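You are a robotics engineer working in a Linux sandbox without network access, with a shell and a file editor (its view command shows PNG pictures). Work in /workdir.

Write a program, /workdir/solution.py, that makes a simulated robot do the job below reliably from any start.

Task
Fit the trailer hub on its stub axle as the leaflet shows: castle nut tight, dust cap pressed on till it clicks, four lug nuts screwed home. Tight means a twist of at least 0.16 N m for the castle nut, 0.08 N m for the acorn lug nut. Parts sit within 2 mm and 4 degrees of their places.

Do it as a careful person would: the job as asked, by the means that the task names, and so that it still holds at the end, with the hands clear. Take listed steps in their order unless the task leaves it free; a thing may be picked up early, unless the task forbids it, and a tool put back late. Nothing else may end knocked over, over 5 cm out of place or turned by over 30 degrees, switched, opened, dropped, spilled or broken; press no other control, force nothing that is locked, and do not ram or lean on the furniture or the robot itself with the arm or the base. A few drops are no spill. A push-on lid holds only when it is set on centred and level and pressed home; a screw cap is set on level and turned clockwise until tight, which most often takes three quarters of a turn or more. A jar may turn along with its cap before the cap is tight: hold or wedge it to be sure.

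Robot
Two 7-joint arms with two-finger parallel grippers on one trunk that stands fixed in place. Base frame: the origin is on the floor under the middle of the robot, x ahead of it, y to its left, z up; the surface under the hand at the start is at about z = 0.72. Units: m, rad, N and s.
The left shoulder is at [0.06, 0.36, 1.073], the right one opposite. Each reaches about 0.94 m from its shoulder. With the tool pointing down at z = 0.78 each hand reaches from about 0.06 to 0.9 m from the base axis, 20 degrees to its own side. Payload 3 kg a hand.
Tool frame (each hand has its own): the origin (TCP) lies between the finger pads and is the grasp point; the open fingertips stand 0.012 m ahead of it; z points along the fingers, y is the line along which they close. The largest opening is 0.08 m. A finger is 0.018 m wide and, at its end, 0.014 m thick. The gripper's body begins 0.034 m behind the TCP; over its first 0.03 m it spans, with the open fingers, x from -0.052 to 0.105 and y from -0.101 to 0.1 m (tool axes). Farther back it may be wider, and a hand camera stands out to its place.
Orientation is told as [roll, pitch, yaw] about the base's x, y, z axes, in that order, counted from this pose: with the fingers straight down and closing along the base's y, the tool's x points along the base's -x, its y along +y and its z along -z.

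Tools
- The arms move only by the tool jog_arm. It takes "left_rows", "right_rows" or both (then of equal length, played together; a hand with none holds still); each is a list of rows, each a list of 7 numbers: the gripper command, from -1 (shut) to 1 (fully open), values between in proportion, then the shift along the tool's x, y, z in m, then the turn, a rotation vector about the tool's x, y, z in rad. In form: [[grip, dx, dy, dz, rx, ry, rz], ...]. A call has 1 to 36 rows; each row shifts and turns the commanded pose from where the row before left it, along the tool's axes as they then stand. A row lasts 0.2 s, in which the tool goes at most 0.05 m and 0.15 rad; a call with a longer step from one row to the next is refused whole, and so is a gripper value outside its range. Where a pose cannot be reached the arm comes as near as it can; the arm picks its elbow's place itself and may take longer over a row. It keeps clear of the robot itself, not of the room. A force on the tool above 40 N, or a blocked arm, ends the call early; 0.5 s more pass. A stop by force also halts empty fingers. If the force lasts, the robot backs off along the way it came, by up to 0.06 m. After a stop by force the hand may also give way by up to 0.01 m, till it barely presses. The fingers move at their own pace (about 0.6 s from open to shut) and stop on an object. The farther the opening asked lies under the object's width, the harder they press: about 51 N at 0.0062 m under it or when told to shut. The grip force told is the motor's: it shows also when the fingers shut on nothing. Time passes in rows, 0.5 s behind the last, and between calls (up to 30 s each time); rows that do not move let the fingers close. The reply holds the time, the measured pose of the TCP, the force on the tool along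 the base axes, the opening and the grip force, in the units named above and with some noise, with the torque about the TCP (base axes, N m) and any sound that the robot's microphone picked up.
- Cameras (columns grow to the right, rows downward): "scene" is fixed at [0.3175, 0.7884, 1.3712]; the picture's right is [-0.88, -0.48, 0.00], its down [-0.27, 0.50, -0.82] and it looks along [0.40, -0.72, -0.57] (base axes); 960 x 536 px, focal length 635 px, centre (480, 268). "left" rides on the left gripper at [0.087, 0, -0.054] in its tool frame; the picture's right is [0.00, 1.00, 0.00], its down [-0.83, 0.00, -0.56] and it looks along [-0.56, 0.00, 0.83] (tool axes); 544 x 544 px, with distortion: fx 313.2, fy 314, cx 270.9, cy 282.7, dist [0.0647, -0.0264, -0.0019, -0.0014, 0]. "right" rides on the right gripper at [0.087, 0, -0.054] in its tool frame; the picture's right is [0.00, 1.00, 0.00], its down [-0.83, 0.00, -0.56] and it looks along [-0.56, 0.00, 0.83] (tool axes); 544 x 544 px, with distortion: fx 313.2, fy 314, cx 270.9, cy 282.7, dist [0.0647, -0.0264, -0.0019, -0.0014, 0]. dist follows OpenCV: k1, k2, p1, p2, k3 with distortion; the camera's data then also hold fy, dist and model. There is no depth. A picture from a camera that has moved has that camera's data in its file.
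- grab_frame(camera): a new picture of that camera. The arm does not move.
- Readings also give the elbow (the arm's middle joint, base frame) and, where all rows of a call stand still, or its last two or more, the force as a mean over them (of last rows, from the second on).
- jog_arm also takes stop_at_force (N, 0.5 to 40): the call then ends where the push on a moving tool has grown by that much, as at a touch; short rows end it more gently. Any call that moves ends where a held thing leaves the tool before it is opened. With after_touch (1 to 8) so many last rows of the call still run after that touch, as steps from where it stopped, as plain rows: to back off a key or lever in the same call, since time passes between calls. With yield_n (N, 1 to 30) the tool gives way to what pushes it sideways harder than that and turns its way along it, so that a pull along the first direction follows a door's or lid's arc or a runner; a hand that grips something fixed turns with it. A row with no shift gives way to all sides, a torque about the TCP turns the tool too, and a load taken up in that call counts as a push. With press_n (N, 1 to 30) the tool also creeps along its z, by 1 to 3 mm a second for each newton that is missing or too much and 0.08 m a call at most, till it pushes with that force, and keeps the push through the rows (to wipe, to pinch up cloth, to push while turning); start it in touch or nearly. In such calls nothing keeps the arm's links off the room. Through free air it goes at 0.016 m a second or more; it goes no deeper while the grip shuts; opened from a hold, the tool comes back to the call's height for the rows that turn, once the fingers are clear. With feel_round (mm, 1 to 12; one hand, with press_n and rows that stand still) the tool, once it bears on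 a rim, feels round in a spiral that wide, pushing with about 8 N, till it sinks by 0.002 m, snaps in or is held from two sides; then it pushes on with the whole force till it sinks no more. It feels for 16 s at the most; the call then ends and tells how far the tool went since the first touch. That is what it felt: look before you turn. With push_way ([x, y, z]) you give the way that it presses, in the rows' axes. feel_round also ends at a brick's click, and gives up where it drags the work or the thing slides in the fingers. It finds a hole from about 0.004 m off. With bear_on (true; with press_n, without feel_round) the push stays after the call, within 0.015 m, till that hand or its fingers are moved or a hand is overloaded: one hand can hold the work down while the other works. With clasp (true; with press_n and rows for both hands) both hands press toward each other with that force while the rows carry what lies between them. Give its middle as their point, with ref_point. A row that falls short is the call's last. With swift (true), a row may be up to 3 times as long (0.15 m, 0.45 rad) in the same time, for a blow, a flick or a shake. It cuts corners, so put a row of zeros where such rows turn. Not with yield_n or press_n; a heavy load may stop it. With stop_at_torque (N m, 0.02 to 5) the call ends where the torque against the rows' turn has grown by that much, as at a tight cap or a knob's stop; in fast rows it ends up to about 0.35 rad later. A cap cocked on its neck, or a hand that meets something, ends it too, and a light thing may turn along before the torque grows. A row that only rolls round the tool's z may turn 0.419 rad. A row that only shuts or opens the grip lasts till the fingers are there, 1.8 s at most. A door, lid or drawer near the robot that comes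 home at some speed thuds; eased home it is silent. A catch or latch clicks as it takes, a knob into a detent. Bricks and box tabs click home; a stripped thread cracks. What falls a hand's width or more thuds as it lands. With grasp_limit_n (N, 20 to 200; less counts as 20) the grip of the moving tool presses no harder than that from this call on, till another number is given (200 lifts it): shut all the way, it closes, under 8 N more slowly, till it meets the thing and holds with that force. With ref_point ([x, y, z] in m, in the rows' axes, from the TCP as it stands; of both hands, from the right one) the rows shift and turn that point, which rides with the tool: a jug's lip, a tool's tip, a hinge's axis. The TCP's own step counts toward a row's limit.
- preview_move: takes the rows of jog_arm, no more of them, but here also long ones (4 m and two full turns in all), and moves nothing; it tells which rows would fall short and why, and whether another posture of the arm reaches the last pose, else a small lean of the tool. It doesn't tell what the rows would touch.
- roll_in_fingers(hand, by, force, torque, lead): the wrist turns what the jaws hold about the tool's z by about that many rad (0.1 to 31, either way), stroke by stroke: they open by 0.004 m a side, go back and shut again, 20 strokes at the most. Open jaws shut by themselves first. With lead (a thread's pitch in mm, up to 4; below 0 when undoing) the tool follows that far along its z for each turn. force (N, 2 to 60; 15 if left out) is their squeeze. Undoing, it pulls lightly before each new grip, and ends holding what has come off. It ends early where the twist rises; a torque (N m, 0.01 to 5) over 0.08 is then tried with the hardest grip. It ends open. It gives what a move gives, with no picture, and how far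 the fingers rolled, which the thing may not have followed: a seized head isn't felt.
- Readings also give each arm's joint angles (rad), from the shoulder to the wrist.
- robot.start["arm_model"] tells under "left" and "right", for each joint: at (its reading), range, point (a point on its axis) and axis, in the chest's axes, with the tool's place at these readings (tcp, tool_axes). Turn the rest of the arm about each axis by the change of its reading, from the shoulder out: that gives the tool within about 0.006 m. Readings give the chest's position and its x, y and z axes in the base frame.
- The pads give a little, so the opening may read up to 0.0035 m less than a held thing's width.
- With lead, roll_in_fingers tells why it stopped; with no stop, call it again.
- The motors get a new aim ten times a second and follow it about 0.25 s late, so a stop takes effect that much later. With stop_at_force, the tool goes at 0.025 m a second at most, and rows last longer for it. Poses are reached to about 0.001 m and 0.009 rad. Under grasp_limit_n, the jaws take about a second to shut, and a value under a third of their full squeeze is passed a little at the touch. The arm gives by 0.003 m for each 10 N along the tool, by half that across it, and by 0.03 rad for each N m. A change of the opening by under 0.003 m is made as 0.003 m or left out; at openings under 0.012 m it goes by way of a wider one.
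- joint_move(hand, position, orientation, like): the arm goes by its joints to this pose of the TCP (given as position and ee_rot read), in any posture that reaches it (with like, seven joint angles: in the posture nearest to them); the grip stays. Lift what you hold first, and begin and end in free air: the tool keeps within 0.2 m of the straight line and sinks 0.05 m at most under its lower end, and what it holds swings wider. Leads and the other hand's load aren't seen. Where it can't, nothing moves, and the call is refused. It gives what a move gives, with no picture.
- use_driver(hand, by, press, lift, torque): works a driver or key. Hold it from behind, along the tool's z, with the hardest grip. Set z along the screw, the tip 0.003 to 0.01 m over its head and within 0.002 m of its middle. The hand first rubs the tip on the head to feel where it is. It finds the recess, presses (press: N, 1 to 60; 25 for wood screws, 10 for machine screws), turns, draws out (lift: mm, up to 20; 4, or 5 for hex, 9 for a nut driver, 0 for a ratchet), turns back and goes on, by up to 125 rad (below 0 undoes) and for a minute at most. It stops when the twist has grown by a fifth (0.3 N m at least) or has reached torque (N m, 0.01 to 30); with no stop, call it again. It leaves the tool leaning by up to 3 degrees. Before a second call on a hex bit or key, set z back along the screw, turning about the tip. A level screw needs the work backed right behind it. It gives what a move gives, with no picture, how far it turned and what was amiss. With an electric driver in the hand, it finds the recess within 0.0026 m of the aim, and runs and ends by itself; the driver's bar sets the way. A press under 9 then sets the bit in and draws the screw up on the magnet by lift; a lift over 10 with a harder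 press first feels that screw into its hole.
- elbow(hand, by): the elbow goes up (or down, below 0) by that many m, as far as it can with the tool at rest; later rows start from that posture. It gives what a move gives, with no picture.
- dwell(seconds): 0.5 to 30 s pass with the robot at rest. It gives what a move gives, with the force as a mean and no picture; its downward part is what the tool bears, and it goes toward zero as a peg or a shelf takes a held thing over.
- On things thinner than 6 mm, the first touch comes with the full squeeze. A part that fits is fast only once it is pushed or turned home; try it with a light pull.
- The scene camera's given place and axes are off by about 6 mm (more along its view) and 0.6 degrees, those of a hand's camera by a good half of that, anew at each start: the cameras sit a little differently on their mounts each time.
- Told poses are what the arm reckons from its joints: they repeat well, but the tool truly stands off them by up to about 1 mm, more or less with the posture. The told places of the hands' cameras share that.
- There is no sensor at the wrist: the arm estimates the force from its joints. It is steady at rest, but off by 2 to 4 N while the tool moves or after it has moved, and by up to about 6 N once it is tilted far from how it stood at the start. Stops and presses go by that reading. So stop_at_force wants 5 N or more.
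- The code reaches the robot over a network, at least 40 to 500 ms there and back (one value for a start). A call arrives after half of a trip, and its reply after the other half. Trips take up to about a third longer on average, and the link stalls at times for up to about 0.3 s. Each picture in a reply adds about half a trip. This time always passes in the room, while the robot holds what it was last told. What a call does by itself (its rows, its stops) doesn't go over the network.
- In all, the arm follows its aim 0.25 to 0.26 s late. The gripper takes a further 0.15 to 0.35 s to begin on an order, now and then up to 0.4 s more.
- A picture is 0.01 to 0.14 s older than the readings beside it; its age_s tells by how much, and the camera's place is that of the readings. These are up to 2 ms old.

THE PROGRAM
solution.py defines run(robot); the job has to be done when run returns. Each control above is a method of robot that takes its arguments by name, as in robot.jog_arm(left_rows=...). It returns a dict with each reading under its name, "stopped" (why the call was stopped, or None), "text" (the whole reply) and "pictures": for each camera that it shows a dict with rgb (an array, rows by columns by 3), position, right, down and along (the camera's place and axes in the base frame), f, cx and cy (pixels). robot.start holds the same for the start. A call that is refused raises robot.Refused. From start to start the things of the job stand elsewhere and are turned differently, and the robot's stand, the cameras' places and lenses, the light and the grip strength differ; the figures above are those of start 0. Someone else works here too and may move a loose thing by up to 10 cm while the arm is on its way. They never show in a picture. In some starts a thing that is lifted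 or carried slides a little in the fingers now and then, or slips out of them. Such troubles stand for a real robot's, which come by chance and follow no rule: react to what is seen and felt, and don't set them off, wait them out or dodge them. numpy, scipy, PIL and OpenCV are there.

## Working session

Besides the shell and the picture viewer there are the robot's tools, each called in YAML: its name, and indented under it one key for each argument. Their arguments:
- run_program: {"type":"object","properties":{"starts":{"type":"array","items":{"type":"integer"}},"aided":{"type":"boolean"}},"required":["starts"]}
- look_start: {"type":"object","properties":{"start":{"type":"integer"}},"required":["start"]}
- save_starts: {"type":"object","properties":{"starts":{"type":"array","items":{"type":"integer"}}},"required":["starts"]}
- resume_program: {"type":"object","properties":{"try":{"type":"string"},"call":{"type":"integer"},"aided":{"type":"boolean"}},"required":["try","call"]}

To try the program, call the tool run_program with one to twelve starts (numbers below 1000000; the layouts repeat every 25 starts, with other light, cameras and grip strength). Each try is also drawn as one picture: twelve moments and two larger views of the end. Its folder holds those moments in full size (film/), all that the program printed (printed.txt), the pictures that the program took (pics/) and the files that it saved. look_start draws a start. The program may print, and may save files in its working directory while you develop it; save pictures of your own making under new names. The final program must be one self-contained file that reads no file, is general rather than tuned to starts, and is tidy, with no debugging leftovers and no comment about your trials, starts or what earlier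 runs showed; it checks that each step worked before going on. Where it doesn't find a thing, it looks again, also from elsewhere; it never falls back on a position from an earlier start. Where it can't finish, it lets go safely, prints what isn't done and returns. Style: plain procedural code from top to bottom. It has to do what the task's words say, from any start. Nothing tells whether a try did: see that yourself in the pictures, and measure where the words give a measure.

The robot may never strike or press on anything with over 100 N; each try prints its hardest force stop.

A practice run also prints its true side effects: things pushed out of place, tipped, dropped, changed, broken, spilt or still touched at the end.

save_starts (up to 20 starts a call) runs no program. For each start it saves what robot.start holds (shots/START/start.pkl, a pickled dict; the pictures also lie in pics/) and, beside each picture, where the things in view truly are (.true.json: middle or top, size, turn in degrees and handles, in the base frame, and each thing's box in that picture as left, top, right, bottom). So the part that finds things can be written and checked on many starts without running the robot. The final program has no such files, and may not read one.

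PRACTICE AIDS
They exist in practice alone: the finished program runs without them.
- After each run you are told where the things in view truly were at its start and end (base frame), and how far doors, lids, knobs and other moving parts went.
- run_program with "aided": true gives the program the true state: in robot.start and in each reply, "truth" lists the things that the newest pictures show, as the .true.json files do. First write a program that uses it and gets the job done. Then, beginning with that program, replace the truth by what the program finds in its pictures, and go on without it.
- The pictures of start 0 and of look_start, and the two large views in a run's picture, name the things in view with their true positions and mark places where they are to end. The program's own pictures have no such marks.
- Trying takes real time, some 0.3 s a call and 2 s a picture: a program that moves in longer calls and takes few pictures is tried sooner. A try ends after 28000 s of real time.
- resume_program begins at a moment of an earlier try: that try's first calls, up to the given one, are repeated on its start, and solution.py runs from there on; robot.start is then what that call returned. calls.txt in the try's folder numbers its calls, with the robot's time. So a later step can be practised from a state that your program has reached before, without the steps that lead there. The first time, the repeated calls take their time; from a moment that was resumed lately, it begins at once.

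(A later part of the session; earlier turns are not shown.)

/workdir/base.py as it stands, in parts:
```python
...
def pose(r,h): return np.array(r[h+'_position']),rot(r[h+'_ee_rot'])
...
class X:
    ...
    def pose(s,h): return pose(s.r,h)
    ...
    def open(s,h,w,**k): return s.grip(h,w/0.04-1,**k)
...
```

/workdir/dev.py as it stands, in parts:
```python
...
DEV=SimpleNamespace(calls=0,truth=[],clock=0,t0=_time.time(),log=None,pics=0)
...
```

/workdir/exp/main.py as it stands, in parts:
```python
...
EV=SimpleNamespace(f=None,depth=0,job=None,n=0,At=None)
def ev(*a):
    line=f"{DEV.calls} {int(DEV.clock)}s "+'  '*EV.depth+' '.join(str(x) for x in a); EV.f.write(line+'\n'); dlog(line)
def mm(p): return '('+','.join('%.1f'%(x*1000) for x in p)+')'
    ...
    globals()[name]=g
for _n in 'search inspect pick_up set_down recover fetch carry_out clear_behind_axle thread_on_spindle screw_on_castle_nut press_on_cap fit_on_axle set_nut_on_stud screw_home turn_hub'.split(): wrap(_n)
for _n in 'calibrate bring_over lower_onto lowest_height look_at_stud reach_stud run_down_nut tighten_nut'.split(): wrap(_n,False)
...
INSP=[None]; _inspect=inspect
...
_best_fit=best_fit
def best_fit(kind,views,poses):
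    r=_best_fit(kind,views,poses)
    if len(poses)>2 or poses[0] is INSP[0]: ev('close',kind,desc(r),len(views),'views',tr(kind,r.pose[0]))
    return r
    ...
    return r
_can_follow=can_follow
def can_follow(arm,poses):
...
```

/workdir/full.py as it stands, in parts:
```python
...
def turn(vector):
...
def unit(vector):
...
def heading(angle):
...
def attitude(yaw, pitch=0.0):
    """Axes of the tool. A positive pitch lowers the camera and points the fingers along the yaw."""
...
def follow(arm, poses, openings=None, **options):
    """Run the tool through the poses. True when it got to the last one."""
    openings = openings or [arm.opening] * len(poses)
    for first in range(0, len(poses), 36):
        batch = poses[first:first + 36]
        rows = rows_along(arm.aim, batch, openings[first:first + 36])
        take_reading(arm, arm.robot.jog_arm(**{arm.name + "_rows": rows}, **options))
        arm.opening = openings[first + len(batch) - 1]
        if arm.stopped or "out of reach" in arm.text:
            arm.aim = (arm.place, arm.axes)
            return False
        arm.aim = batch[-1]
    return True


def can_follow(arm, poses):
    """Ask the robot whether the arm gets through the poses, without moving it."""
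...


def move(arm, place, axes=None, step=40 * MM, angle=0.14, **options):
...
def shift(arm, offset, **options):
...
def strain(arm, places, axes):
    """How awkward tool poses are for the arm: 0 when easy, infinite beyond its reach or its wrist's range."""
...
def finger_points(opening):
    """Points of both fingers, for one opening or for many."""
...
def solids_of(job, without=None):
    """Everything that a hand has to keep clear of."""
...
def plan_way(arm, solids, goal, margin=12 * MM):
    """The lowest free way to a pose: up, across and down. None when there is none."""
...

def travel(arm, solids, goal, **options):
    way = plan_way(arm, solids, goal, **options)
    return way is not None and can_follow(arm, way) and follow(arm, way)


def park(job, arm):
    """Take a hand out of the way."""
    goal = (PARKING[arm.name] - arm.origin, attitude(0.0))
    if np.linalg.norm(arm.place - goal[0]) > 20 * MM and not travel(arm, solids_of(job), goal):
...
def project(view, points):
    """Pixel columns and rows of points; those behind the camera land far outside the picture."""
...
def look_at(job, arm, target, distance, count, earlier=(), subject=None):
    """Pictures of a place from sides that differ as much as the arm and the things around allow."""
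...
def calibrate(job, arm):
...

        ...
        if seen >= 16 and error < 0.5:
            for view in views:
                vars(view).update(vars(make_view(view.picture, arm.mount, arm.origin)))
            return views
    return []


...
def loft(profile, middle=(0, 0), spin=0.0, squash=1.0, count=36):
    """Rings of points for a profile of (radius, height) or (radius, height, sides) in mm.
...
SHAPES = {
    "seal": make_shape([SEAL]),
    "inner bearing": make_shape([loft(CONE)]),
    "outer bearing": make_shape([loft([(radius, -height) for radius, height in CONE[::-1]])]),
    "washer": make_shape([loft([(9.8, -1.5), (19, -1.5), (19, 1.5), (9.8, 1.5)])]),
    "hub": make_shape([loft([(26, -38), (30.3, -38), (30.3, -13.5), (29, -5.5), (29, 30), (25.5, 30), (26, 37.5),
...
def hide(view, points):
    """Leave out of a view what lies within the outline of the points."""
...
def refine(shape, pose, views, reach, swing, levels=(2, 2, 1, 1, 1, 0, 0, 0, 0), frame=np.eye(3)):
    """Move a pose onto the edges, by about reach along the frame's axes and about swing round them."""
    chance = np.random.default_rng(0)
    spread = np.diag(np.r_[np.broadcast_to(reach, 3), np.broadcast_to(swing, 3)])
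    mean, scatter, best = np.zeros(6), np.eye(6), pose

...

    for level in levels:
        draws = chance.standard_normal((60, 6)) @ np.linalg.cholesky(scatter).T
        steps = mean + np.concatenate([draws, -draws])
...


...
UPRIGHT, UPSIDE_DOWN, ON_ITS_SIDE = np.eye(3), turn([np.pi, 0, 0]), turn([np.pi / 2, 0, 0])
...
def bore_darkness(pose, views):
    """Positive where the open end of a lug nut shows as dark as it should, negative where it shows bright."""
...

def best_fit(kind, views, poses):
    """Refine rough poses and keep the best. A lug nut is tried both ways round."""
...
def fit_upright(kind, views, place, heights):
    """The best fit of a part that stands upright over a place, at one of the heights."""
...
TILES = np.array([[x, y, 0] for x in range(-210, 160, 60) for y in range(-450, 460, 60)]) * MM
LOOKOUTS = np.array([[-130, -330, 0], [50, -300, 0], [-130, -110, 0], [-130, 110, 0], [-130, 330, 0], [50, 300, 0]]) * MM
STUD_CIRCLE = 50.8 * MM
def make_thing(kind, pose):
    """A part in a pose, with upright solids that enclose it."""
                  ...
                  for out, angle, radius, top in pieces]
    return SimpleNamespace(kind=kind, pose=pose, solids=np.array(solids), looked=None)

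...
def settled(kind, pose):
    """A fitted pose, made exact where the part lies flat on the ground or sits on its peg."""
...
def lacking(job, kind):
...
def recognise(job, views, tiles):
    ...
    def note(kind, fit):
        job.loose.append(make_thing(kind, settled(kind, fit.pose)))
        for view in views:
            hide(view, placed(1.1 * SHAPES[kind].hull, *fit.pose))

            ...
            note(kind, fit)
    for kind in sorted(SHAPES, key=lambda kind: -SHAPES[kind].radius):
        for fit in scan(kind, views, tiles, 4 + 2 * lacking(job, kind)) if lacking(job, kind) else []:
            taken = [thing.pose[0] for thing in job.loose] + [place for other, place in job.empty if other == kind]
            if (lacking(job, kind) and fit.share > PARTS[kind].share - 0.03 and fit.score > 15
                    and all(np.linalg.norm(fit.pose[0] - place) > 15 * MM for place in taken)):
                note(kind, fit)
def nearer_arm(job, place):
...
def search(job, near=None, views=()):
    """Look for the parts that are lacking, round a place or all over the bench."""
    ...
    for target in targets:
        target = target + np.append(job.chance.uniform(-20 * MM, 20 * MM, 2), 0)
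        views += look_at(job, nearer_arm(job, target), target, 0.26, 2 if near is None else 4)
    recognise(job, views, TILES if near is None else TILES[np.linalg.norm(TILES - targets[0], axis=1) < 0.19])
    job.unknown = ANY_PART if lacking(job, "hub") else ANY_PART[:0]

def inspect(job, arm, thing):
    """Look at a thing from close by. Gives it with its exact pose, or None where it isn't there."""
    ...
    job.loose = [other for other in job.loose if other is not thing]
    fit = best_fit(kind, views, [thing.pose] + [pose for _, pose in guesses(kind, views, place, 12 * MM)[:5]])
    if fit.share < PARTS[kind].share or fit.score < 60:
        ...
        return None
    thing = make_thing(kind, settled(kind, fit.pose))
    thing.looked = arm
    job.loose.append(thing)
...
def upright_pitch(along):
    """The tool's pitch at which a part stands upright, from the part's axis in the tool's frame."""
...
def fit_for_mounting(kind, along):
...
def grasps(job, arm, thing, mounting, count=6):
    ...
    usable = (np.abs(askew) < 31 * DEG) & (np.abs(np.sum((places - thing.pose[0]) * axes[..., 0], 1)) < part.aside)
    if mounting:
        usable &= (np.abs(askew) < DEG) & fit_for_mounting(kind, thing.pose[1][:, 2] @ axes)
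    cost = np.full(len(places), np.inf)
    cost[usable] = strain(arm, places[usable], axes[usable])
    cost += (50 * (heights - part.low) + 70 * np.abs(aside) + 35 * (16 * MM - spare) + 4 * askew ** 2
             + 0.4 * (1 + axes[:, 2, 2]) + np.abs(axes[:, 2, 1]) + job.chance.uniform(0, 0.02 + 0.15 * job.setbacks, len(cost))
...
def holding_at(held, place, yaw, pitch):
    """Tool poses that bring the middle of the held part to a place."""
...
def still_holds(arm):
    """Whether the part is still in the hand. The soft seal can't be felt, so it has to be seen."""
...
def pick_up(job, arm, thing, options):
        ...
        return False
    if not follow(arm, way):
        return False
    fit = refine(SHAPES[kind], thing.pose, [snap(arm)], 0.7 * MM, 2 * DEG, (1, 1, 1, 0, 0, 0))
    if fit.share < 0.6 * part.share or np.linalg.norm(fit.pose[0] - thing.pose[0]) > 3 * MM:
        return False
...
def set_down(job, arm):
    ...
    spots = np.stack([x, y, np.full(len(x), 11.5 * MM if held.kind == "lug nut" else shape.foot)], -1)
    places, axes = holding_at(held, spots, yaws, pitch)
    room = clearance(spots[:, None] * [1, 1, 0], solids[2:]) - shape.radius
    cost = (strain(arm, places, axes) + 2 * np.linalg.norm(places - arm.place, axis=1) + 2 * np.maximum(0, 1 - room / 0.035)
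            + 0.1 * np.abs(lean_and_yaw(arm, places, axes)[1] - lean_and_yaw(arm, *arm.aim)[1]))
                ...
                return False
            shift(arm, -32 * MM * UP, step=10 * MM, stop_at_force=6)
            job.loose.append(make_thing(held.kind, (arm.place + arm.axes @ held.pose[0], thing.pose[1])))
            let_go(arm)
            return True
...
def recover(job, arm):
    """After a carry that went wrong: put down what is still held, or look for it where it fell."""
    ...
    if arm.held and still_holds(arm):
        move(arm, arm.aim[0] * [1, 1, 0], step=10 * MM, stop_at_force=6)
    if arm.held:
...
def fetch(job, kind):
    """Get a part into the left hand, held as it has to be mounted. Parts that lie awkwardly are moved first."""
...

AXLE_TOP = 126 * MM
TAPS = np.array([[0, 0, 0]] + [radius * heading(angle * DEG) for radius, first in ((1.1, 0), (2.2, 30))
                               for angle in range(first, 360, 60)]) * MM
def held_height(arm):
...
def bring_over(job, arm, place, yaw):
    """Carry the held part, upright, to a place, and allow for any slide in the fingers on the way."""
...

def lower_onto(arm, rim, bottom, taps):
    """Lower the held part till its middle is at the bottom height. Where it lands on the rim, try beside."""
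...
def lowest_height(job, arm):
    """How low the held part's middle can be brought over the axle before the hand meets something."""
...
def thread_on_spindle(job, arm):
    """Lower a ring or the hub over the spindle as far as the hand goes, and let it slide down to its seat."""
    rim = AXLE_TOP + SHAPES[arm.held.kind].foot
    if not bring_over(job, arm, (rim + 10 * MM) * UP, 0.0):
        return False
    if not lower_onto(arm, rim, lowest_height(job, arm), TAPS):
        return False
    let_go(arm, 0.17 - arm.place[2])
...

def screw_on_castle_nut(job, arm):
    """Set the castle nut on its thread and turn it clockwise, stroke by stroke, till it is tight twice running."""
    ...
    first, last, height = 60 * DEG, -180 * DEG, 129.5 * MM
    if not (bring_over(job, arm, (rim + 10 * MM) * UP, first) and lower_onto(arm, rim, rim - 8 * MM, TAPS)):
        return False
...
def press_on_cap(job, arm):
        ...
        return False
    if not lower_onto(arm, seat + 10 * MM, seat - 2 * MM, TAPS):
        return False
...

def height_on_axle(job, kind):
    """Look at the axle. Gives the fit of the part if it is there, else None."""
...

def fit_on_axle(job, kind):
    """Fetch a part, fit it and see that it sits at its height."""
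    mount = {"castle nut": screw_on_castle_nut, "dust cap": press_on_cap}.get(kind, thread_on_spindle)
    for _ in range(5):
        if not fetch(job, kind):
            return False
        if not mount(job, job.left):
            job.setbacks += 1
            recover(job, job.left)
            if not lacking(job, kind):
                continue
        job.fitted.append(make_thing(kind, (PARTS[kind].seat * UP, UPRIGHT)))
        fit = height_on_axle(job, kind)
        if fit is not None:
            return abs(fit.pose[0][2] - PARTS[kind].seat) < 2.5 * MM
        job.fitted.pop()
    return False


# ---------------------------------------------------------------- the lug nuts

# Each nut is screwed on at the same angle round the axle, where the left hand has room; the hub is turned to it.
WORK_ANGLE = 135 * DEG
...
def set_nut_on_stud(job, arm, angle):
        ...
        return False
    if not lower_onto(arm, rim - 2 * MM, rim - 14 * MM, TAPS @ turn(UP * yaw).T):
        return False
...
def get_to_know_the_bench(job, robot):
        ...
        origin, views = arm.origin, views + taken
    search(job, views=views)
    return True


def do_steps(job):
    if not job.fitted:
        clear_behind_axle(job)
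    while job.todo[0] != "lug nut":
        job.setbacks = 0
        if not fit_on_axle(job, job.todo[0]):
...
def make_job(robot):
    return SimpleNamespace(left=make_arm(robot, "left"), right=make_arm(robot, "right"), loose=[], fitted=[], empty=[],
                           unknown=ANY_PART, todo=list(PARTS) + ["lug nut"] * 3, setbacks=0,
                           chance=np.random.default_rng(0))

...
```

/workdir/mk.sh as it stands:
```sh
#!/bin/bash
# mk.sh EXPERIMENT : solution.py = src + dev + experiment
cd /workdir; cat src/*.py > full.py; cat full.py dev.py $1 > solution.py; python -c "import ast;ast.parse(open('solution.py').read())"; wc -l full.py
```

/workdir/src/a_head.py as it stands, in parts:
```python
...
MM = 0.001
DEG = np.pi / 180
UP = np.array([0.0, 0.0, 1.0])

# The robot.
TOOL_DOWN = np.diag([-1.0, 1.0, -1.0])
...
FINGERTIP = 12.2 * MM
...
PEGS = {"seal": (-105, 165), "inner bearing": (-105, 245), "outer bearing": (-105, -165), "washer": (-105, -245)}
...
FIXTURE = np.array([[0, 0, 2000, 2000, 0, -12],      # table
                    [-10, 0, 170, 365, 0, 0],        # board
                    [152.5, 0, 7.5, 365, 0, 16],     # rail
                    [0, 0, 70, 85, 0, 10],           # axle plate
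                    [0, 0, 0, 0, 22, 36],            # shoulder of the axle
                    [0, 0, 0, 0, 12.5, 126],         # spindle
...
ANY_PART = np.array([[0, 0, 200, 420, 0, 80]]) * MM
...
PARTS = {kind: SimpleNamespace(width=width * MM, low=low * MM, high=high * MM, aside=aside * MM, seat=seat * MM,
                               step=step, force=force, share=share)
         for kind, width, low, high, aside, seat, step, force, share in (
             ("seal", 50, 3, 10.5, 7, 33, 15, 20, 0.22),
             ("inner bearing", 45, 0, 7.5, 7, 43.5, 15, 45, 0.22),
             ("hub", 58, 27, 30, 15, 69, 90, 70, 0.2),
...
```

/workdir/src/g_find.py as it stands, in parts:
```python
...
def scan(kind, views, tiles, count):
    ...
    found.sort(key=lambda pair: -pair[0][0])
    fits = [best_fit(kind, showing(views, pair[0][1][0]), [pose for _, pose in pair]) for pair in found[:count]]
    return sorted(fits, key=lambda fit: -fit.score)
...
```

View /workdir/v/a.png

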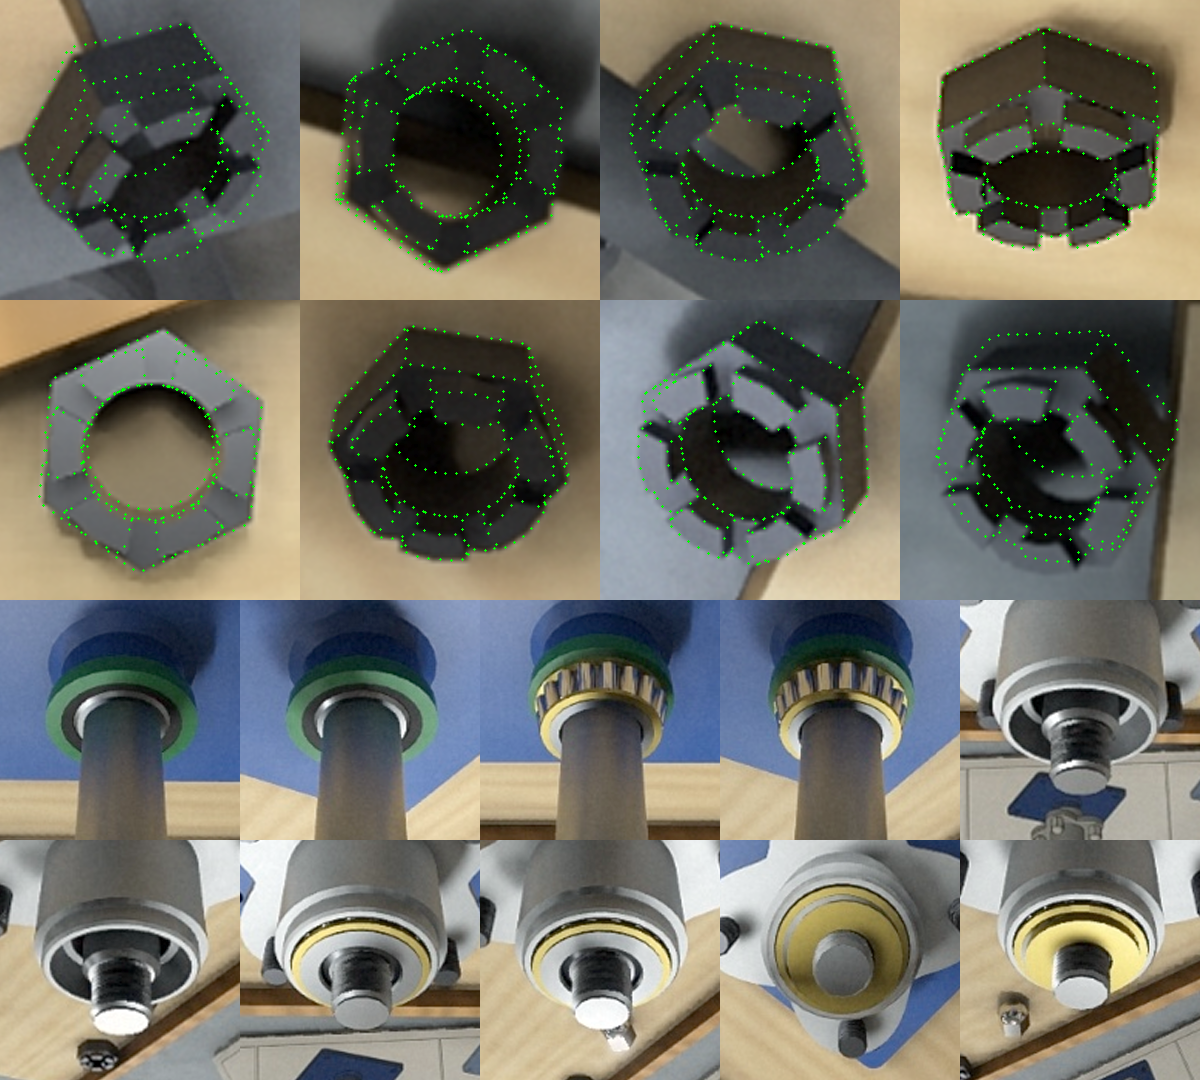

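```bash
cd /workdir && export OMP_NUM_THREADS=1 OPENBLAS_NUM_THREADS=1; python - <<'EOF'
def sub(p,*pairs):
    s=open(p).read()
    for a,b in zip(pairs[::2],pairs[1::2]):
        assert s.count(a)==1,(p,a,s.count(a)); s=s.replace(a,b)
    open(p,'w').write(s)
open('ed.py','w').write('''def sub(p,*pairs):
    p='/workdir/'+p; s=open(p).read()
    for a,b in zip(pairs[::2],pairs[1::2]):
        assert s.count(a)==1,(p,a,s.count(a)); s=s.replace(a,b)
    open(p,'w').write(s)
def subdef(p,name,new):
    import re
    p='/workdir/'+p; s=open(p).read(); m=re.search(r'^def '+name+r'\\(.*?(?=^\\n\\n\\S|\\Z)',s,re.S|re.M); assert m,name
    open(p,'w').write(s[:m.start()]+new.strip('\\n')+'\\n'+s[m.end():]) if new else open(p,'w').write(s[:m.start()]+s[m.end():].lstrip('\\n'))
''')
from ed import *
sub('src/b_motion.py','''        if arm.stopped or "out of reach" in arm.text:
''','''        if "on the row's line" in (arm.stopped or ""):
            way = unit(batch[-1][0] - arm.aim[0])
            arm.aim = (arm.aim[0] + way * (way @ (arm.place - arm.aim[0])), arm.aim[1])
            return False
        if arm.stopped or "out of reach" in arm.text:
''','''def can_follow(''','''def true_up(arm, share):
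    """Take a share of the arm's error of pose into account, so that the next move makes up for it."""
    place, axes = arm.aim
    swing = Rotation.from_matrix(arm.axes @ axes.T).as_rotvec()
    arm.aim = (place + share * (arm.place - place), turn(share * swing) @ axes)


def can_follow(''')
subdef('src/c_plan.py','travel','''
def travel(arm, solids, goal, **options):
    way = plan_way(arm, solids, goal, **options)
    if way is None or not can_follow(arm, way) or not follow(arm, way):
        return False
    true_up(arm, 0.3)
    return True
''')
sub('src/f_fit.py','    chance = np.random.default_rng(0)\n','','chance.standard_normal','CHANCE.standard_normal')
sub('src/a_head.py','UP = np.array([0.0, 0.0, 1.0])\n','UP = np.array([0.0, 0.0, 1.0])\nCHANCE = np.random.default_rng(0)\n')
subdef('src/g_find.py','best_fit','''
def best_fit(kind, views, poses, rounds=0):
    """Refine rough poses and keep the best, for some more rounds if asked. A lug nut is tried both ways round."""
    def merit(fit):
        if kind == "lug nut":
            return fit.score + 500 * bore_darkness(fit.pose, views)
        return fit.score * (1 + 0.1 * fit.pose[1][2, 2])

    fits = [refine(SHAPES[kind], pose, views, 1.5 * MM, 6 * DEG) for pose in poses]
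    for _ in range(rounds):
        fits += [refine(SHAPES[kind], fit.pose, views, 1.5 * MM, 8 * DEG) for fit in sorted(fits, key=merit)[-2:]]
    if kind == "lug nut":
        place, axes = max(fits, key=lambda fit: fit.score).pose
        fits.append(refine(SHAPES[kind], (place - 2 * MM * axes[:, 2], axes @ UPSIDE_DOWN), views, MM, 4 * DEG))
    return max(fits, key=merit)
''')
sub('src/h_things.py','''LOOKOUTS = np.array([[-130, -330, 0], [50, -300, 0], [-130, -110, 0], [-130, 110, 0], [-130, 330, 0], [50, 300, 0]]) * MM''',
'''LOOKOUTS = np.array([[-130, -330, 0], [80, -330, 0], [80, -150, 0], [-130, -110, 0], [-130, 110, 0], [-130, 330, 0],
                     [70, 280, 0]]) * MM''',
'''solids=np.array(solids), looked=None)''','''solids=np.array(solids), looked=None, sure=True)''',
'''        job.loose.append(make_thing(kind, settled(kind, fit.pose)))
''','''        job.loose.append(make_thing(kind, settled(kind, fit.pose)))
        job.loose[-1].sure = fit.share > PARTS[kind].share and fit.score > 70
''',
'''    for kind in sorted(SHAPES, key''','''    for view in views:
        for x, y, _, _, radius, top in FIXTURE[-len(PEGS):] / MM:
            hide(view, loft([(radius + 2, 0), (radius + 2, 8), (13, top)], (x, y)).reshape(-1, 3))
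    for kind in sorted(SHAPES, key''',
'''fit.share > PARTS[kind].share - 0.03 and fit.score > 15
                    and all(''','''fit.share > 0.6 * PARTS[kind].share
                    and all(''',
"job.chance.uniform","CHANCE.uniform",
'''    job.unknown = ANY_PART if''','''    if near is None and any(lacking(job, kind) for kind in PARTS):
        job.empty = []
    job.unknown = ANY_PART if''',
'''place, 12 * MM)[:5]])''','''place, 12 * MM)[:6]], 2)''',
'''    thing = make_thing(kind, settled(kind, fit.pose))
    thing.looked''','''    thing = make_thing(kind, settled(kind, refine(SHAPES[kind], settled(kind, fit.pose), views, 0.5 * MM * (1 - UP),
                                                  DEG * UP, (1, 0, 0, 0)).pose))
    thing.looked''')
sub('src/i_grasp.py',"job.chance.uniform","CHANCE.uniform",
'''    if mounting:
        usable &= (np.abs(askew) < DEG) & fit_for_mounting(kind, thing.pose[1][:, 2] @ axes)
    cost = np.full(len(places), np.inf)
    cost[usable] = strain(arm, places[usable], axes[usable])
''','''    along = thing.pose[1][:, 2] @ axes
    if mounting:
        usable &= (np.abs(askew) < DEG) & fit_for_mounting(kind, along)
    cost = np.full(len(places), np.inf)
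    cost[usable] = strain(arm, places[usable], axes[usable])
    if mounting and kind != "lug nut":
        pitch = upright_pitch(along[usable])
        cost[usable] += np.abs(pitch) + 0.5 * strain(arm, np.tile(0.15 * UP, (len(pitch), 1)), attitude(0.0, pitch))
''',
'''    if not follow(arm, way):
        return False
''','''    if not follow(arm, way):
        return False
    true_up(arm, 0.4)
''',
'''    places, axes = holding_at(held, spots, yaws, pitch)
''','''    places, axes = holding_at(held, spots, yaws, pitch)
    places[:, 2] = np.maximum(places[:, 2] - MM, MM - (finger_points(arm.width) @ axes[0, 2]).min())
''',
'''            shift(arm, -32 * MM * UP, step=10 * MM, stop_at_force=6)
            job.loose.append(make_thing(held.kind, (arm.place + arm.axes @ held.pose[0], thing.pose[1])))
''','''            move(arm, goal[0], step=2.5 * MM, stop_at_force=6)
            job.loose.append(thing)
''',
"move(arm, arm.aim[0] * [1, 1, 0], step=10 * MM, stop_at_force=6)","move(arm, arm.aim[0] * [1, 1, 0], step=2.5 * MM, stop_at_force=6)")
subdef('src/j_mount.py','lower_onto','''
def lower_onto(arm, rim, narrow, bottom, taps):
    """Lower the held part over a rim and through a narrow place; the heights are those of its middle.

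    The hand steers onto its line while the part still has play. Where that lands on the rim, it tries beside.
    """
    (start, axes), top = arm.aim, held_height(arm)
    for offset in taps:
        line = start + offset - top * UP
        move(arm, line + top * UP, axes)
        for height in np.linspace(top, narrow + 1.5 * MM, 4)[1:]:
            true_up(arm, 0.6)
            if not move(arm, line + height * UP, axes, step=10 * MM, stop_at_force=6):
                break
        else:
            true_up(arm, 0.6)
            if move(arm, line + max(narrow - 8 * MM, bottom) * UP, axes, step=2 * MM, stop_at_force=6):
                move(arm, line + bottom * UP, axes, step=10 * MM, stop_at_force=6)
        if held_height(arm) < rim - 3 * MM:
            return True
        move(arm, np.append(arm.aim[0][:2], start[2]), axes, step=10 * MM)
        if not still_holds(arm):
            break
    return False
''')
sub('src/j_mount.py','''AXLE_TOP = 126 * MM
''','''AXLE_TOP, SPINDLE_TOP = 126 * MM, 112 * MM
''','''    rim = AXLE_TOP + SHAPES[arm.held.kind].foot
    if not bring_over(job, arm, (rim + 10 * MM) * UP, 0.0):
        return False
    if not lower_onto(arm, rim, lowest_height(job, arm), TAPS):''','''    rim = AXLE_TOP + SHAPES[arm.held.kind].foot
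    narrow = rim if arm.held.kind == "washer" else rim - AXLE_TOP + SPINDLE_TOP
    if not bring_over(job, arm, (rim + 10 * MM) * UP, 0.0):
        return False
    if not lower_onto(arm, rim, narrow, lowest_height(job, arm), TAPS):''',
'lower_onto(arm, rim, rim - 8 * MM, TAPS)','lower_onto(arm, rim, rim, rim - 8 * MM, TAPS)',
'lower_onto(arm, seat + 10 * MM, seat - 2 * MM, TAPS)','lower_onto(arm, seat + 10 * MM, seat + 8 * MM, seat - 2 * MM, TAPS)',
'def screw_on_castle_nut(','''def push_down(job, arm, kind, yaw):
    """Level a ring that hangs askew on the spindle, with a fingertip on either side, so that it slides down."""
    arm.opening = 44 * MM if kind == "hub" else 28 * MM
    if travel(arm, solids_of(job), (0.16 * UP, attitude(yaw)), margin=4 * MM):
        bottom = max(PARTS[kind].seat + SHAPES[kind].foot + FINGERTIP, 98 * MM)
        move(arm, bottom * UP, attitude(yaw), step=2 * MM, stop_at_force=15)
        move(arm, 0.16 * UP, step=15 * MM)


def screw_on_castle_nut(''')
subdef('src/j_mount.py','height_on_axle','''
def shows_brass(view, radius, height):
    """Whether the near side of a circle round the axle is yellow."""
    toward = np.arctan2(view.place[1], view.place[0])
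    points = np.array([radius * heading(toward + angle * DEG) + height * UP for angle in range(-90, 91, 10)])
    red, _, blue = np.median(cv2.remap(view.rgb, np.float32(project(view, points))[None], None, cv2.INTER_LINEAR)[0], 0)
    return blue < 0.75 * red


def is_seated(job, kind):
    """Look whether the part that was fitted last sits on the axle at its height."""
    seat, views = PARTS[kind].seat, []
    for _ in range(2):
        views += look_at(job, job.left, seat * UP, 0.14 + SHAPES[kind].radius, 2, views, job.fitted[-1])
        fit = fit_upright(kind, views, np.zeros(3), np.array([seat]))
        if (fit.share > PARTS[kind].share and abs(fit.pose[0][2] - seat) < 2 * MM
                and (kind != "washer" or any(shows_brass(view, 16 * MM, seat + 1.5 * MM) for view in views))):
            return True
    return False
''')
subdef('src/j_mount.py','fit_on_axle','''
def fit_on_axle(job, kind):
    """Fetch a part, fit it and see that it sits at its height."""
    mount = {"castle nut": screw_on_castle_nut, "dust cap": press_on_cap}.get(kind, thread_on_spindle)
    for _ in range(5):
        if not fetch(job, kind):
            return False
        if not mount(job, job.left):
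            job.setbacks += 1
            recover(job, job.left)
            if not lacking(job, kind):
                continue
        job.fitted.append(make_thing(kind, (PARTS[kind].seat * UP, UPRIGHT)))
        for yaw in (-90, 0, -135) if mount is thread_on_spindle else ():
            if is_seated(job, kind):
                return True
            push_down(job, job.left, kind, yaw * DEG)
        if is_seated(job, kind):
            return True
        job.fitted.pop()
    return False
''')
sub('src/k_lugs.py','lower_onto(arm, rim - 2 * MM, rim - 14 * MM,','lower_onto(arm, rim - 2 * MM, rim, rim - 14 * MM,')
sub('src/l_run.py','''    search(job, views=views)
    return True
''','''    search(job, views=views)
    for _ in range(8):
        doubtful = [thing for thing in job.loose if not thing.sure]
        if doubtful:
            inspect(job, nearer_arm(job, doubtful[0].pose[0]), doubtful[0])
        elif any(lacking(job, kind) for kind in PARTS):
            search(job)
    return True
''',''' setbacks=0,
                           chance=np.random.default_rng(0))''',' setbacks=0)')
sub('exp/main.py','def best_fit(kind,views,poses):\n    r=_best_fit(kind,views,poses)','def best_fit(kind,views,poses,rounds=0):\n    r=_best_fit(kind,views,poses,rounds)','if len(poses)>2 or poses[0] is INSP[0]:','if rounds:',
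"set_nut_on_stud screw_home turn_hub'","set_nut_on_stud screw_home turn_hub push_down'",
"_can_follow=can_follow","""_true_up=true_up
def true_up(arm,share):
    EV.errs.append(mm(arm.place-arm.aim[0])); _true_up(arm,share)
EV.errs=[]; _lower_onto=lower_onto
def lower_onto(arm,*a):
    EV.errs=[]; r=_lower_onto(arm,*a); ev('steer',*EV.errs[-4:],'end',mm(arm.place+arm.axes@arm.held.pose[0])); return r
_can_follow=can_follow""")
EOF
cat src/*.py > full.py; sed -i 's/for g in M.guesses(.castle nut.,vs,c,0.009)\[:4\]\])/for g in M.guesses("castle nut",vs,c,0.009)[:6]],*([2] if M is full else []))/' t21.py; python t21.py | cut -c1-8,72-
```

```text
start1 c  close 0.32  581 up0.9 e1.7 flipped 0.24 | far 0.08  -16 e2.9
start2 c  close 0.26  388 up0.8 e1.4 flipped 0.18 | far 0.20  171 e1.4
start3 c  close 0.30  561 up1.0 e0.5 flipped 0.20 | far 0.33  531 e0.1
start4 c  close 0.39  721 up1.0 e0.6 flipped 0.34 | far 0.21  186 e0.5
start8 c  close 0.31  462 up1.0 e0.4 flipped 0.27 | far 0.18  133 e0.7
start10 |  close 0.32  579 up1.0 e0.1 flipped 0.28 | far 0.24  292 e0.6
start13 |  close 0.36  706 up0.9 e0.5 flipped 0.23 | far 0.27  287 e0.8
start15 |  close 0.30  533 up0.9 e1.1 flipped 0.17 | far 0.25  166 e0.9
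start18 |  close 0.37  688 up1.0 e0.5 flipped 0.33 | far 0.29  365 e0.5
start19 |  close 0.33  580 up0.9 e0.2 flipped 0.21 | far 0.23  216 e0.6
start21 |  close 0.26  433 up1.0 e0.3 flipped 0.21 | far 0.22  215 e0.4
start22 |  close 0.38  692 up1.0 e0.3 flipped 0.34 | far 0.21  196 e0.5
```

```bash
cd /workdir && python - <<'EOF'
from ed import *
sub('src/g_find.py','[pose for _, pose in pair]) for pair in found[:count]]','[pose for _, pose in pair], 1) for pair in found[:count]]')
sub('exp/main.py','if rounds:','if rounds>1:',"def ev(*a):\n","LIMIT=2000\ndef ev(*a):\n    global LIMIT\n    if _time.time()-DEV.t0>LIMIT: LIMIT=1e9; raise RuntimeError('time limit')\n")
EOF
cp exp/main.py exp/cur.py; echo "MAX_SEARCHES=4; LIMIT=1700" >> exp/cur.py; ./mk.sh exp/cur.py
```

```text
1490 full.py
```

run_program:
  starts: [1,7,13,5,3,9,11,22]
  aided: true

```text
start 1: the program ran to its end; ended at 1294 s after 691 calls; force stops 0; side effects: none; picture: runs/018_start1/film.png
truly, at the start (base frame, m): grease seal middle [0.66, 0.185, 0.743], turned -90.0 degrees; taper bearing middle [0.66, 0.265, 0.747], turned -90.0 degrees; taper bearing middle [0.66, -0.145, 0.747], turned -90.0 degrees; alloy trailer hub middle [0.855, 0.219, 0.77], turned 17.0 degrees; spindle washer middle [0.66, -0.225, 0.741], turned -90.0 degrees; castle nut middle [0.578, -0.348, 0.734], turned -49.0 degrees; dust cap middle [0.785, -0.283, 0.75], turned -105.0 degrees; acorn lug nut middle [0.56, 0.018, 0.73], turned -164.0 degrees; acorn lug nut middle [0.609, -0.21, 0.742], turned -30.0 degrees; acorn lug nut middle [0.592, -0.121, 0.742], turned 0.0 degrees; acorn lug nut middle [0.898, -0.229, 0.742], turned 91.0 degrees
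truly, at the end (base frame, m): alloy trailer hub middle [0.764, 0.02, 0.801], turned 83.0 degrees; dust cap middle [0.764, 0.02, 0.85], turned -104.0 degrees; acorn lug nut middle [0.56, 0.018, 0.73], turned -164.0 degrees; acorn lug nut middle [0.609, -0.21, 0.742], turned -30.0 degrees; acorn lug nut middle [0.733, 0.06, 0.81], turned 7.0 degrees; acorn lug nut middle [0.898, -0.229, 0.742], turned 91.0 degrees; stub axle middle [0.765, 0.02, 0.795], turned -90.0 degrees; trailer hub board middle [0.755, 0.02, 0.734], turned -90.0 degrees; trailer hub leaflet middle [1.054, -0.075, 0.853], turned -86.0 degrees
seal 284 ok; inner 334 ok; hub 416 ok; outer 464 ok; washer 565 ok; castle 770 ok; dust 1018 ok;     ~~^^^^^^^^^^^^^^^^^^^^^^^^^^^^^^^^^^^^^^^^^^^^^^^^^^^^^^^^^^^^^^^^^^^^^^^^^
  File "solution.py", line 1525, in ev
    if _time.time()-DEV.t0>LIMIT: LIMIT=1e9; raise RuntimeError('time limit')
                                             ^^^^^^^^^^^^^^^^^^^^^^^^^^^^^^^^
RuntimeError: time limit

calls 691 clock 1293.8 real 1702

start 7: the program ran to its end; ended at 1116 s after 670 calls; force stops 0; side effects: none; picture: runs/018_start7/film.png
truly, at the start (base frame, m): grease seal middle [0.66, 0.285, 0.743], turned -90.0 degrees; taper bearing middle [0.66, 0.365, 0.747], turned -90.0 degrees; taper bearing middle [0.66, -0.045, 0.747], turned -90.0 degrees; alloy trailer hub middle [0.832, 0.388, 0.77], turned 69.0 degrees; spindle washer middle [0.66, -0.125, 0.741], turned -90.0 degrees; castle nut middle [0.787, -0.262, 0.727], turned -111.0 degrees; dust cap middle [0.671, -0.208, 0.75], turned -87.0 degrees; acorn lug nut middle [0.827, -0.196, 0.742], turned -110.0 degrees; acorn lug nut middle [0.599, -0.119, 0.742], turned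 90.0 degrees; acorn lug nut middle [0.72, 0.237, 0.742], turned -50.0 degrees; acorn lug nut middle [0.715, 0.005, 0.742], turned -27.0 degrees; stub axle middle [0.765, 0.12, 0.795], turned -90.0 degrees; trailer hub board middle [0.755, 0.12, 0.734], turned -90.0 degrees
truly, at the end (base frame, m): alloy trailer hub middle [0.765, 0.12, 0.801], turned -3.0 degrees; dust cap middle [0.765, 0.12, 0.85], turned -82.0 degrees; acorn lug nut middle [0.827, -0.196, 0.742], turned -110.0 degrees; acorn lug nut middle [0.803, 0.154, 0.81], turned -48.0 degrees; acorn lug nut middle [0.721, 0.236, 0.742], turned -50.0 degrees; acorn lug nut middle [0.731, 0.158, 0.811], turned -77.0 degrees; stub axle middle [0.766, 0.12, 0.795], turned -90.0 degrees; trailer hub board middle [0.755, 0.12, 0.734], turned -90.0 degrees; trailer hub leaflet middle [1.087, 0.081, 0.853], turned -100.0 degrees
seal 166 ok; inner 204 ok; hub 247 ok; outer 286 ok; washer 325 ok; castle 537 ok; dust 626 ok;     ~~^^^^^^^^^^^^^^^^^^^^^^^^^^^^^^^^^^^^^^^^^^^^^^^^^^^^^^^^^^^^^^^^^^^^^^^^^
  File "solution.py", line 1525, in ev
    if _time.time()-DEV.t0>LIMIT: LIMIT=1e9; raise RuntimeError('time limit')
                                             ^^^^^^^^^^^^^^^^^^^^^^^^^^^^^^^^
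RuntimeError: time limit

calls 670 clock 1115.7 real 1871

start 13: the program ran to its end; ended at 1179 s after 692 calls; force stops 0; side effects: none; picture: runs/018_start13/film.png
truly, at the start (base frame, m): grease seal middle [0.66, 0.285, 0.743], turned -90.0 degrees; taper bearing middle [0.66, 0.365, 0.747], turned -90.0 degrees; taper bearing middle [0.66, -0.045, 0.747], turned -90.0 degrees; alloy trailer hub middle [0.776, 0.379, 0.77], turned 113.0 degrees; spindle washer middle [0.66, -0.125, 0.741], turned -90.0 degrees; castle nut middle [0.695, -0.257, 0.734], turned -30.0 degrees; dust cap middle [0.786, -0.134, 0.75], turned -73.0 degrees; acorn lug nut middle [0.871, 0.071, 0.742], turned 107.0 degrees; acorn lug nut middle [0.613, 0.137, 0.742], turned -166.0 degrees; acorn lug nut middle [0.799, -0.259, 0.731], turned -64.0 degrees; acorn lug nut middle [0.568, -0.251, 0.73], turned 25.0 degrees
truly, at the end (base frame, m): alloy trailer hub middle [0.765, 0.119, 0.801], turned 90.0 degrees; dust cap middle [0.765, 0.119, 0.85], turned -60.0 degrees; acorn lug nut middle [0.801, 0.155, 0.81], turned 135.0 degrees; acorn lug nut middle [0.73, 0.155, 0.81], turned 105.0 degrees; acorn lug nut middle [0.8, -0.259, 0.73], turned -75.0 degrees; acorn lug nut middle [0.568, -0.251, 0.73], turned 25.0 degrees; stub axle middle [0.766, 0.119, 0.795], turned -90.0 degrees; trailer hub board middle [0.755, 0.12, 0.734], turned -90.0 degrees; trailer hub leaflet middle [1.063, 0.19, 0.853], turned -93.0 degrees
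seal 219 ok; inner 260 ok; hub 342 ok; outer 382 ok; washer 421 ok; castle 608 ok; dust 699 ok;     ~~^^^^^^^^^^^^^^^^^^^^^^^^^^^^^^^^^^^^^^^^^^^^^^^^^^^^^^^^^^^^^^^^^^^^^^^^^
  File "solution.py", line 1525, in ev
    if _time.time()-DEV.t0>LIMIT: LIMIT=1e9; raise RuntimeError('time limit')
                                             ^^^^^^^^^^^^^^^^^^^^^^^^^^^^^^^^
RuntimeError: time limit

calls 692 clock 1179.1 real 1837

start 5: the program ran to its end; ended at 1203 s after 716 calls; force stops 0; side effects: axle lug0 is still touched; picture: runs/018_start5/film.png
truly, at the start (base frame, m): grease seal middle [0.66, 0.335, 0.743], turned -90.0 degrees; taper bearing middle [0.66, 0.415, 0.747], turned -90.0 degrees; taper bearing middle [0.66, 0.005, 0.747], turned -90.0 degrees; alloy trailer hub middle [0.787, 0.359, 0.77], turned -48.0 degrees; spindle washer middle [0.66, -0.075, 0.741], turned -90.0 degrees; castle nut middle [0.895, -0.093, 0.739], turned 89.0 degrees; dust cap middle [0.601, 0.107, 0.75], turned 30.0 degrees; acorn lug nut middle [0.715, -0.116, 0.742], turned 1.0 degrees; acorn lug nut middle [0.685, -0.171, 0.742], turned 146.0 degrees; acorn lug nut middle [0.87, 0.014, 0.742], turned -131.0 degrees; acorn lug nut middle [0.604, -0.12, 0.742], turned -161.0 degrees
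truly, at the end (base frame, m): alloy trailer hub middle [0.765, 0.17, 0.801], turned -91.0 degrees; dust cap middle [0.765, 0.17, 0.85], turned 0.0 degrees; acorn lug nut middle [0.726, 0.207, 0.828], turned 44.0 degrees; acorn lug nut middle [0.801, 0.205, 0.81], turned -44.0 degrees; acorn lug nut middle [0.871, 0.014, 0.742], turned -131.0 degrees; acorn lug nut middle [0.604, -0.121, 0.742], turned -161.0 degrees; stub axle middle [0.765, 0.17, 0.795], turned -90.0 degrees; trailer hub board middle [0.755, 0.17, 0.734], turned -90.0 degrees; trailer hub leaflet middle [1.08, 0.144, 0.853], turned -85.0 degrees
seal 291 ok; inner 334 ok; hub 382 ok; outer 451 ok; washer 496 ok; castle 685 ok; dust 739 ok; ^^^^^^^^^^^^^^^^^^^^^^^^^^^^^^^^^^^^^^^^^^^^^^^^^^^^^^^^^^^^^^^^^^^^^^^^^^^^^^^
  File "solution.py", line 1525, in ev
    if _time.time()-DEV.t0>LIMIT: LIMIT=1e9; raise RuntimeError('time limit')
                                             ^^^^^^^^^^^^^^^^^^^^^^^^^^^^^^^^
RuntimeError: time limit

calls 716 clock 1202.9 real 1701

start 3: the program ran to its end; ended at 1211 s after 640 calls; force stops 0; side effects: none; picture: runs/018_start3/film.png
truly, at the start (base frame, m): grease seal middle [0.71, 0.285, 0.743], turned -90.0 degrees; taper bearing middle [0.71, 0.365, 0.747], turned -90.0 degrees; taper bearing middle [0.71, -0.045, 0.747], turned -90.0 degrees; alloy trailer hub middle [0.82, 0.289, 0.77], turned -51.0 degrees; spindle washer middle [0.71, -0.125, 0.741], turned -90.0 degrees; castle nut middle [0.641, 0.038, 0.739], turned -123.0 degrees; dust cap middle [0.624, -0.208, 0.747], turned 4.0 degrees; acorn lug nut middle [0.694, 0.111, 0.742], turned 12.0 degrees; acorn lug nut middle [0.907, -0.123, 0.742], turned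 -75.0 degrees; acorn lug nut middle [0.653, -0.031, 0.742], turned -113.0 degrees; acorn lug nut middle [0.77, -0.23, 0.742], turned 106.0 degrees; stub axle middle [0.815, 0.12, 0.795], turned -90.0 degrees
truly, at the end (base frame, m): alloy trailer hub middle [0.814, 0.12, 0.801], turned -91.0 degrees; dust cap middle [0.814, 0.12, 0.85], turned -87.0 degrees; acorn lug nut middle [0.694, 0.111, 0.742], turned 12.0 degrees; acorn lug nut middle [0.907, -0.124, 0.742], turned -75.0 degrees; acorn lug nut middle [0.779, 0.156, 0.811], turned 164.0 degrees; stub axle middle [0.815, 0.12, 0.795], turned -90.0 degrees; trailer hub board middle [0.805, 0.12, 0.734], turned -90.0 degrees; trailer hub leaflet middle [1.107, 0.061, 0.853], turned -93.0 degrees
seal 220 ok; inner 266 ok; hub 313 ok; outer 357 ok; washer 450 ok; castle 593 ok; dust 649 ok;     ~~^^^^^^^^^^^^^^^^^^^^^^^^^^^^^^^^^^^^^^^^^^^^^^^^^^^^^^^^^^^^^^^^^^^^^^^^^
  File "solution.py", line 1525, in ev
    if _time.time()-DEV.t0>LIMIT: LIMIT=1e9; raise RuntimeError('time limit')
                                             ^^^^^^^^^^^^^^^^^^^^^^^^^^^^^^^^
RuntimeError: time limit

calls 640 clock 1211.0 real 1872

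start 9: the program ran to its end; ended at 874 s after 787 calls; force stops 0; side effects: none; picture: runs/018_start9/film.png
truly, at the start (base frame, m): grease seal middle [0.66, 0.185, 0.743], turned -90.0 degrees; taper bearing middle [0.66, 0.265, 0.747], turned -90.0 degrees; taper bearing middle [0.66, -0.145, 0.747], turned -90.0 degrees; alloy trailer hub middle [0.779, 0.177, 0.77], turned 84.0 degrees; spindle washer middle [0.66, -0.225, 0.741], turned -90.0 degrees; castle nut middle [0.598, -0.182, 0.739], turned -47.0 degrees; dust cap middle [0.606, -0.307, 0.75], turned -105.0 degrees; acorn lug nut middle [0.82, -0.117, 0.742], turned -101.0 degrees; acorn lug nut middle [0.71, -0.108, 0.742], turned -168.0 degrees; acorn lug nut middle [0.852, -0.314, 0.742], turned 31.0 degrees; acorn lug nut middle [0.858, -0.21, 0.742], turned -54.0 degrees; stub axle middle [0.765, 0.02, 0.795], turned -90.0 degrees
truly, at the end (base frame, m): alloy trailer hub middle [0.765, 0.02, 0.801], turned 179.0 degrees; dust cap middle [0.765, 0.02, 0.85], turned 22.0 degrees; acorn lug nut middle [0.82, -0.117, 0.742], turned -101.0 degrees; acorn lug nut middle [0.617, 0.101, 0.742], turned 113.0 degrees; acorn lug nut middle [0.858, -0.21, 0.742], turned -54.0 degrees; stub axle middle [0.765, 0.02, 0.795], turned -90.0 degrees; trailer hub board middle [0.755, 0.02, 0.734], turned -90.0 degrees; trailer hub leaflet middle [1.081, 0.072, 0.853], turned -83.0 degrees
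seal 192 ok; inner 236 ok; hub 285 ok; outer 325 ok; washer 434 ok; castle 566 ok; dust 713 ok; Not done: lug nut, lug nut, lug nut, lug nut
calls 787 clock 874.4 real 1100

start 11: the program ran to its end; ended at 1183 s after 601 calls; force stops 0; side effects: none; picture: runs/018_start11/film.png
truly, at the start (base frame, m): grease seal middle [0.66, 0.185, 0.743], turned -90.0 degrees; taper bearing middle [0.66, 0.265, 0.747], turned -90.0 degrees; taper bearing middle [0.66, -0.145, 0.747], turned -90.0 degrees; alloy trailer hub middle [0.792, 0.184, 0.77], turned -177.0 degrees; spindle washer middle [0.66, -0.225, 0.741], turned -90.0 degrees; castle nut middle [0.763, -0.302, 0.739], turned -151.0 degrees; dust cap middle [0.621, -0.068, 0.75], turned -112.0 degrees; acorn lug nut middle [0.725, -0.104, 0.742], turned 42.0 degrees; acorn lug nut middle [0.611, -0.324, 0.742], turned -137.0 degrees; acorn lug nut middle [0.828, -0.281, 0.742], turned 8.0 degrees; acorn lug nut middle [0.895, -0.172, 0.742], turned 107.0 degrees; stub axle middle [0.765, 0.02, 0.795], turned -90.0 degrees
truly, at the end (base frame, m): alloy trailer hub middle [0.766, 0.02, 0.801], turned -180.0 degrees; dust cap middle [0.766, 0.021, 0.85], turned -103.0 degrees; acorn lug nut middle [0.801, 0.057, 0.81], turned -47.0 degrees; acorn lug nut middle [0.611, -0.324, 0.742], turned -137.0 degrees; acorn lug nut middle [0.828, -0.281, 0.742], turned 8.0 degrees; acorn lug nut middle [0.895, -0.172, 0.742], turned 107.0 degrees; stub axle middle [0.765, 0.02, 0.795], turned -90.0 degrees; trailer hub board middle [0.755, 0.02, 0.734], turned -90.0 degrees; trailer hub leaflet middle [1.076, 0.103, 0.853], turned -83.0 degrees
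seal 215 ok; inner 310 ok; hub 365 ok; outer 415 ok; washer 516 ok; castle 717 ok; dust 776 ok;     ~~^^^^^^^^^^^^^^^^^^^^^^^^^^^^^^^^^^^^^^^^^^^^^^^^^^^^^^^^^^^^^^^^^^^^^^^^^
  File "solution.py", line 1525, in ev
    if _time.time()-DEV.t0>LIMIT: LIMIT=1e9; raise RuntimeError('time limit')
                                             ^^^^^^^^^^^^^^^^^^^^^^^^^^^^^^^^
RuntimeError: time limit

calls 601 clock 1183.1 real 1723

start 22: the program ran to its end; ended at 1285 s after 712 calls; force stops 0; side effects: none; picture: runs/018_start22/film.png
truly, at the start (base frame, m): grease seal middle [0.71, 0.335, 0.743], turned -90.0 degrees; taper bearing middle [0.71, 0.415, 0.747], turned -90.0 degrees; taper bearing middle [0.71, 0.005, 0.747], turned -90.0 degrees; alloy trailer hub middle [0.688, 0.51, 0.77], turned -8.0 degrees; spindle washer middle [0.71, -0.075, 0.741], turned -90.0 degrees; castle nut middle [0.863, -0.113, 0.739], turned 40.0 degrees; dust cap middle [0.648, -0.126, 0.75], turned 91.0 degrees; acorn lug nut middle [0.761, -0.071, 0.742], turned -23.0 degrees; acorn lug nut middle [0.749, -0.212, 0.731], turned 110.0 degrees; acorn lug nut middle [0.667, -0.061, 0.742], turned 103.0 degrees; acorn lug nut middle [0.817, -0.058, 0.742], turned -76.0 degrees
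truly, at the end (base frame, m): alloy trailer hub middle [0.815, 0.169, 0.801], turned 0.0 degrees; dust cap middle [0.815, 0.169, 0.85], turned 158.0 degrees; acorn lug nut middle [0.779, 0.205, 0.811], turned 106.0 degrees; acorn lug nut middle [0.749, -0.212, 0.731], turned 110.0 degrees; acorn lug nut middle [0.667, -0.061, 0.742], turned 103.0 degrees; acorn lug nut middle [0.817, -0.058, 0.742], turned -76.0 degrees; stub axle middle [0.815, 0.17, 0.795], turned -90.0 degrees; trailer hub board middle [0.805, 0.17, 0.734], turned -90.0 degrees; trailer hub leaflet middle [1.13, 0.222, 0.853], turned -89.0 degrees
seal 404 ok; inner 456 ok; hub 508 ok; outer 605 ok; washer 656 ok; castle 937 ok; dust 998 ok;     ~~^^^^^^^^^^^^^^^^^^^^^^^^^^^^^^^^^^^^^^^^^^^^^^^^^^^^^^^^^^^^^^^^^^^^^^^^^
  File "solution.py", line 1525, in ev
    if _time.time()-DEV.t0>LIMIT: LIMIT=1e9; raise RuntimeError('time limit')
                                             ^^^^^^^^^^^^^^^^^^^^^^^^^^^^^^^^
RuntimeError: time limit

calls 712 clock 1284.6 real 1718
```

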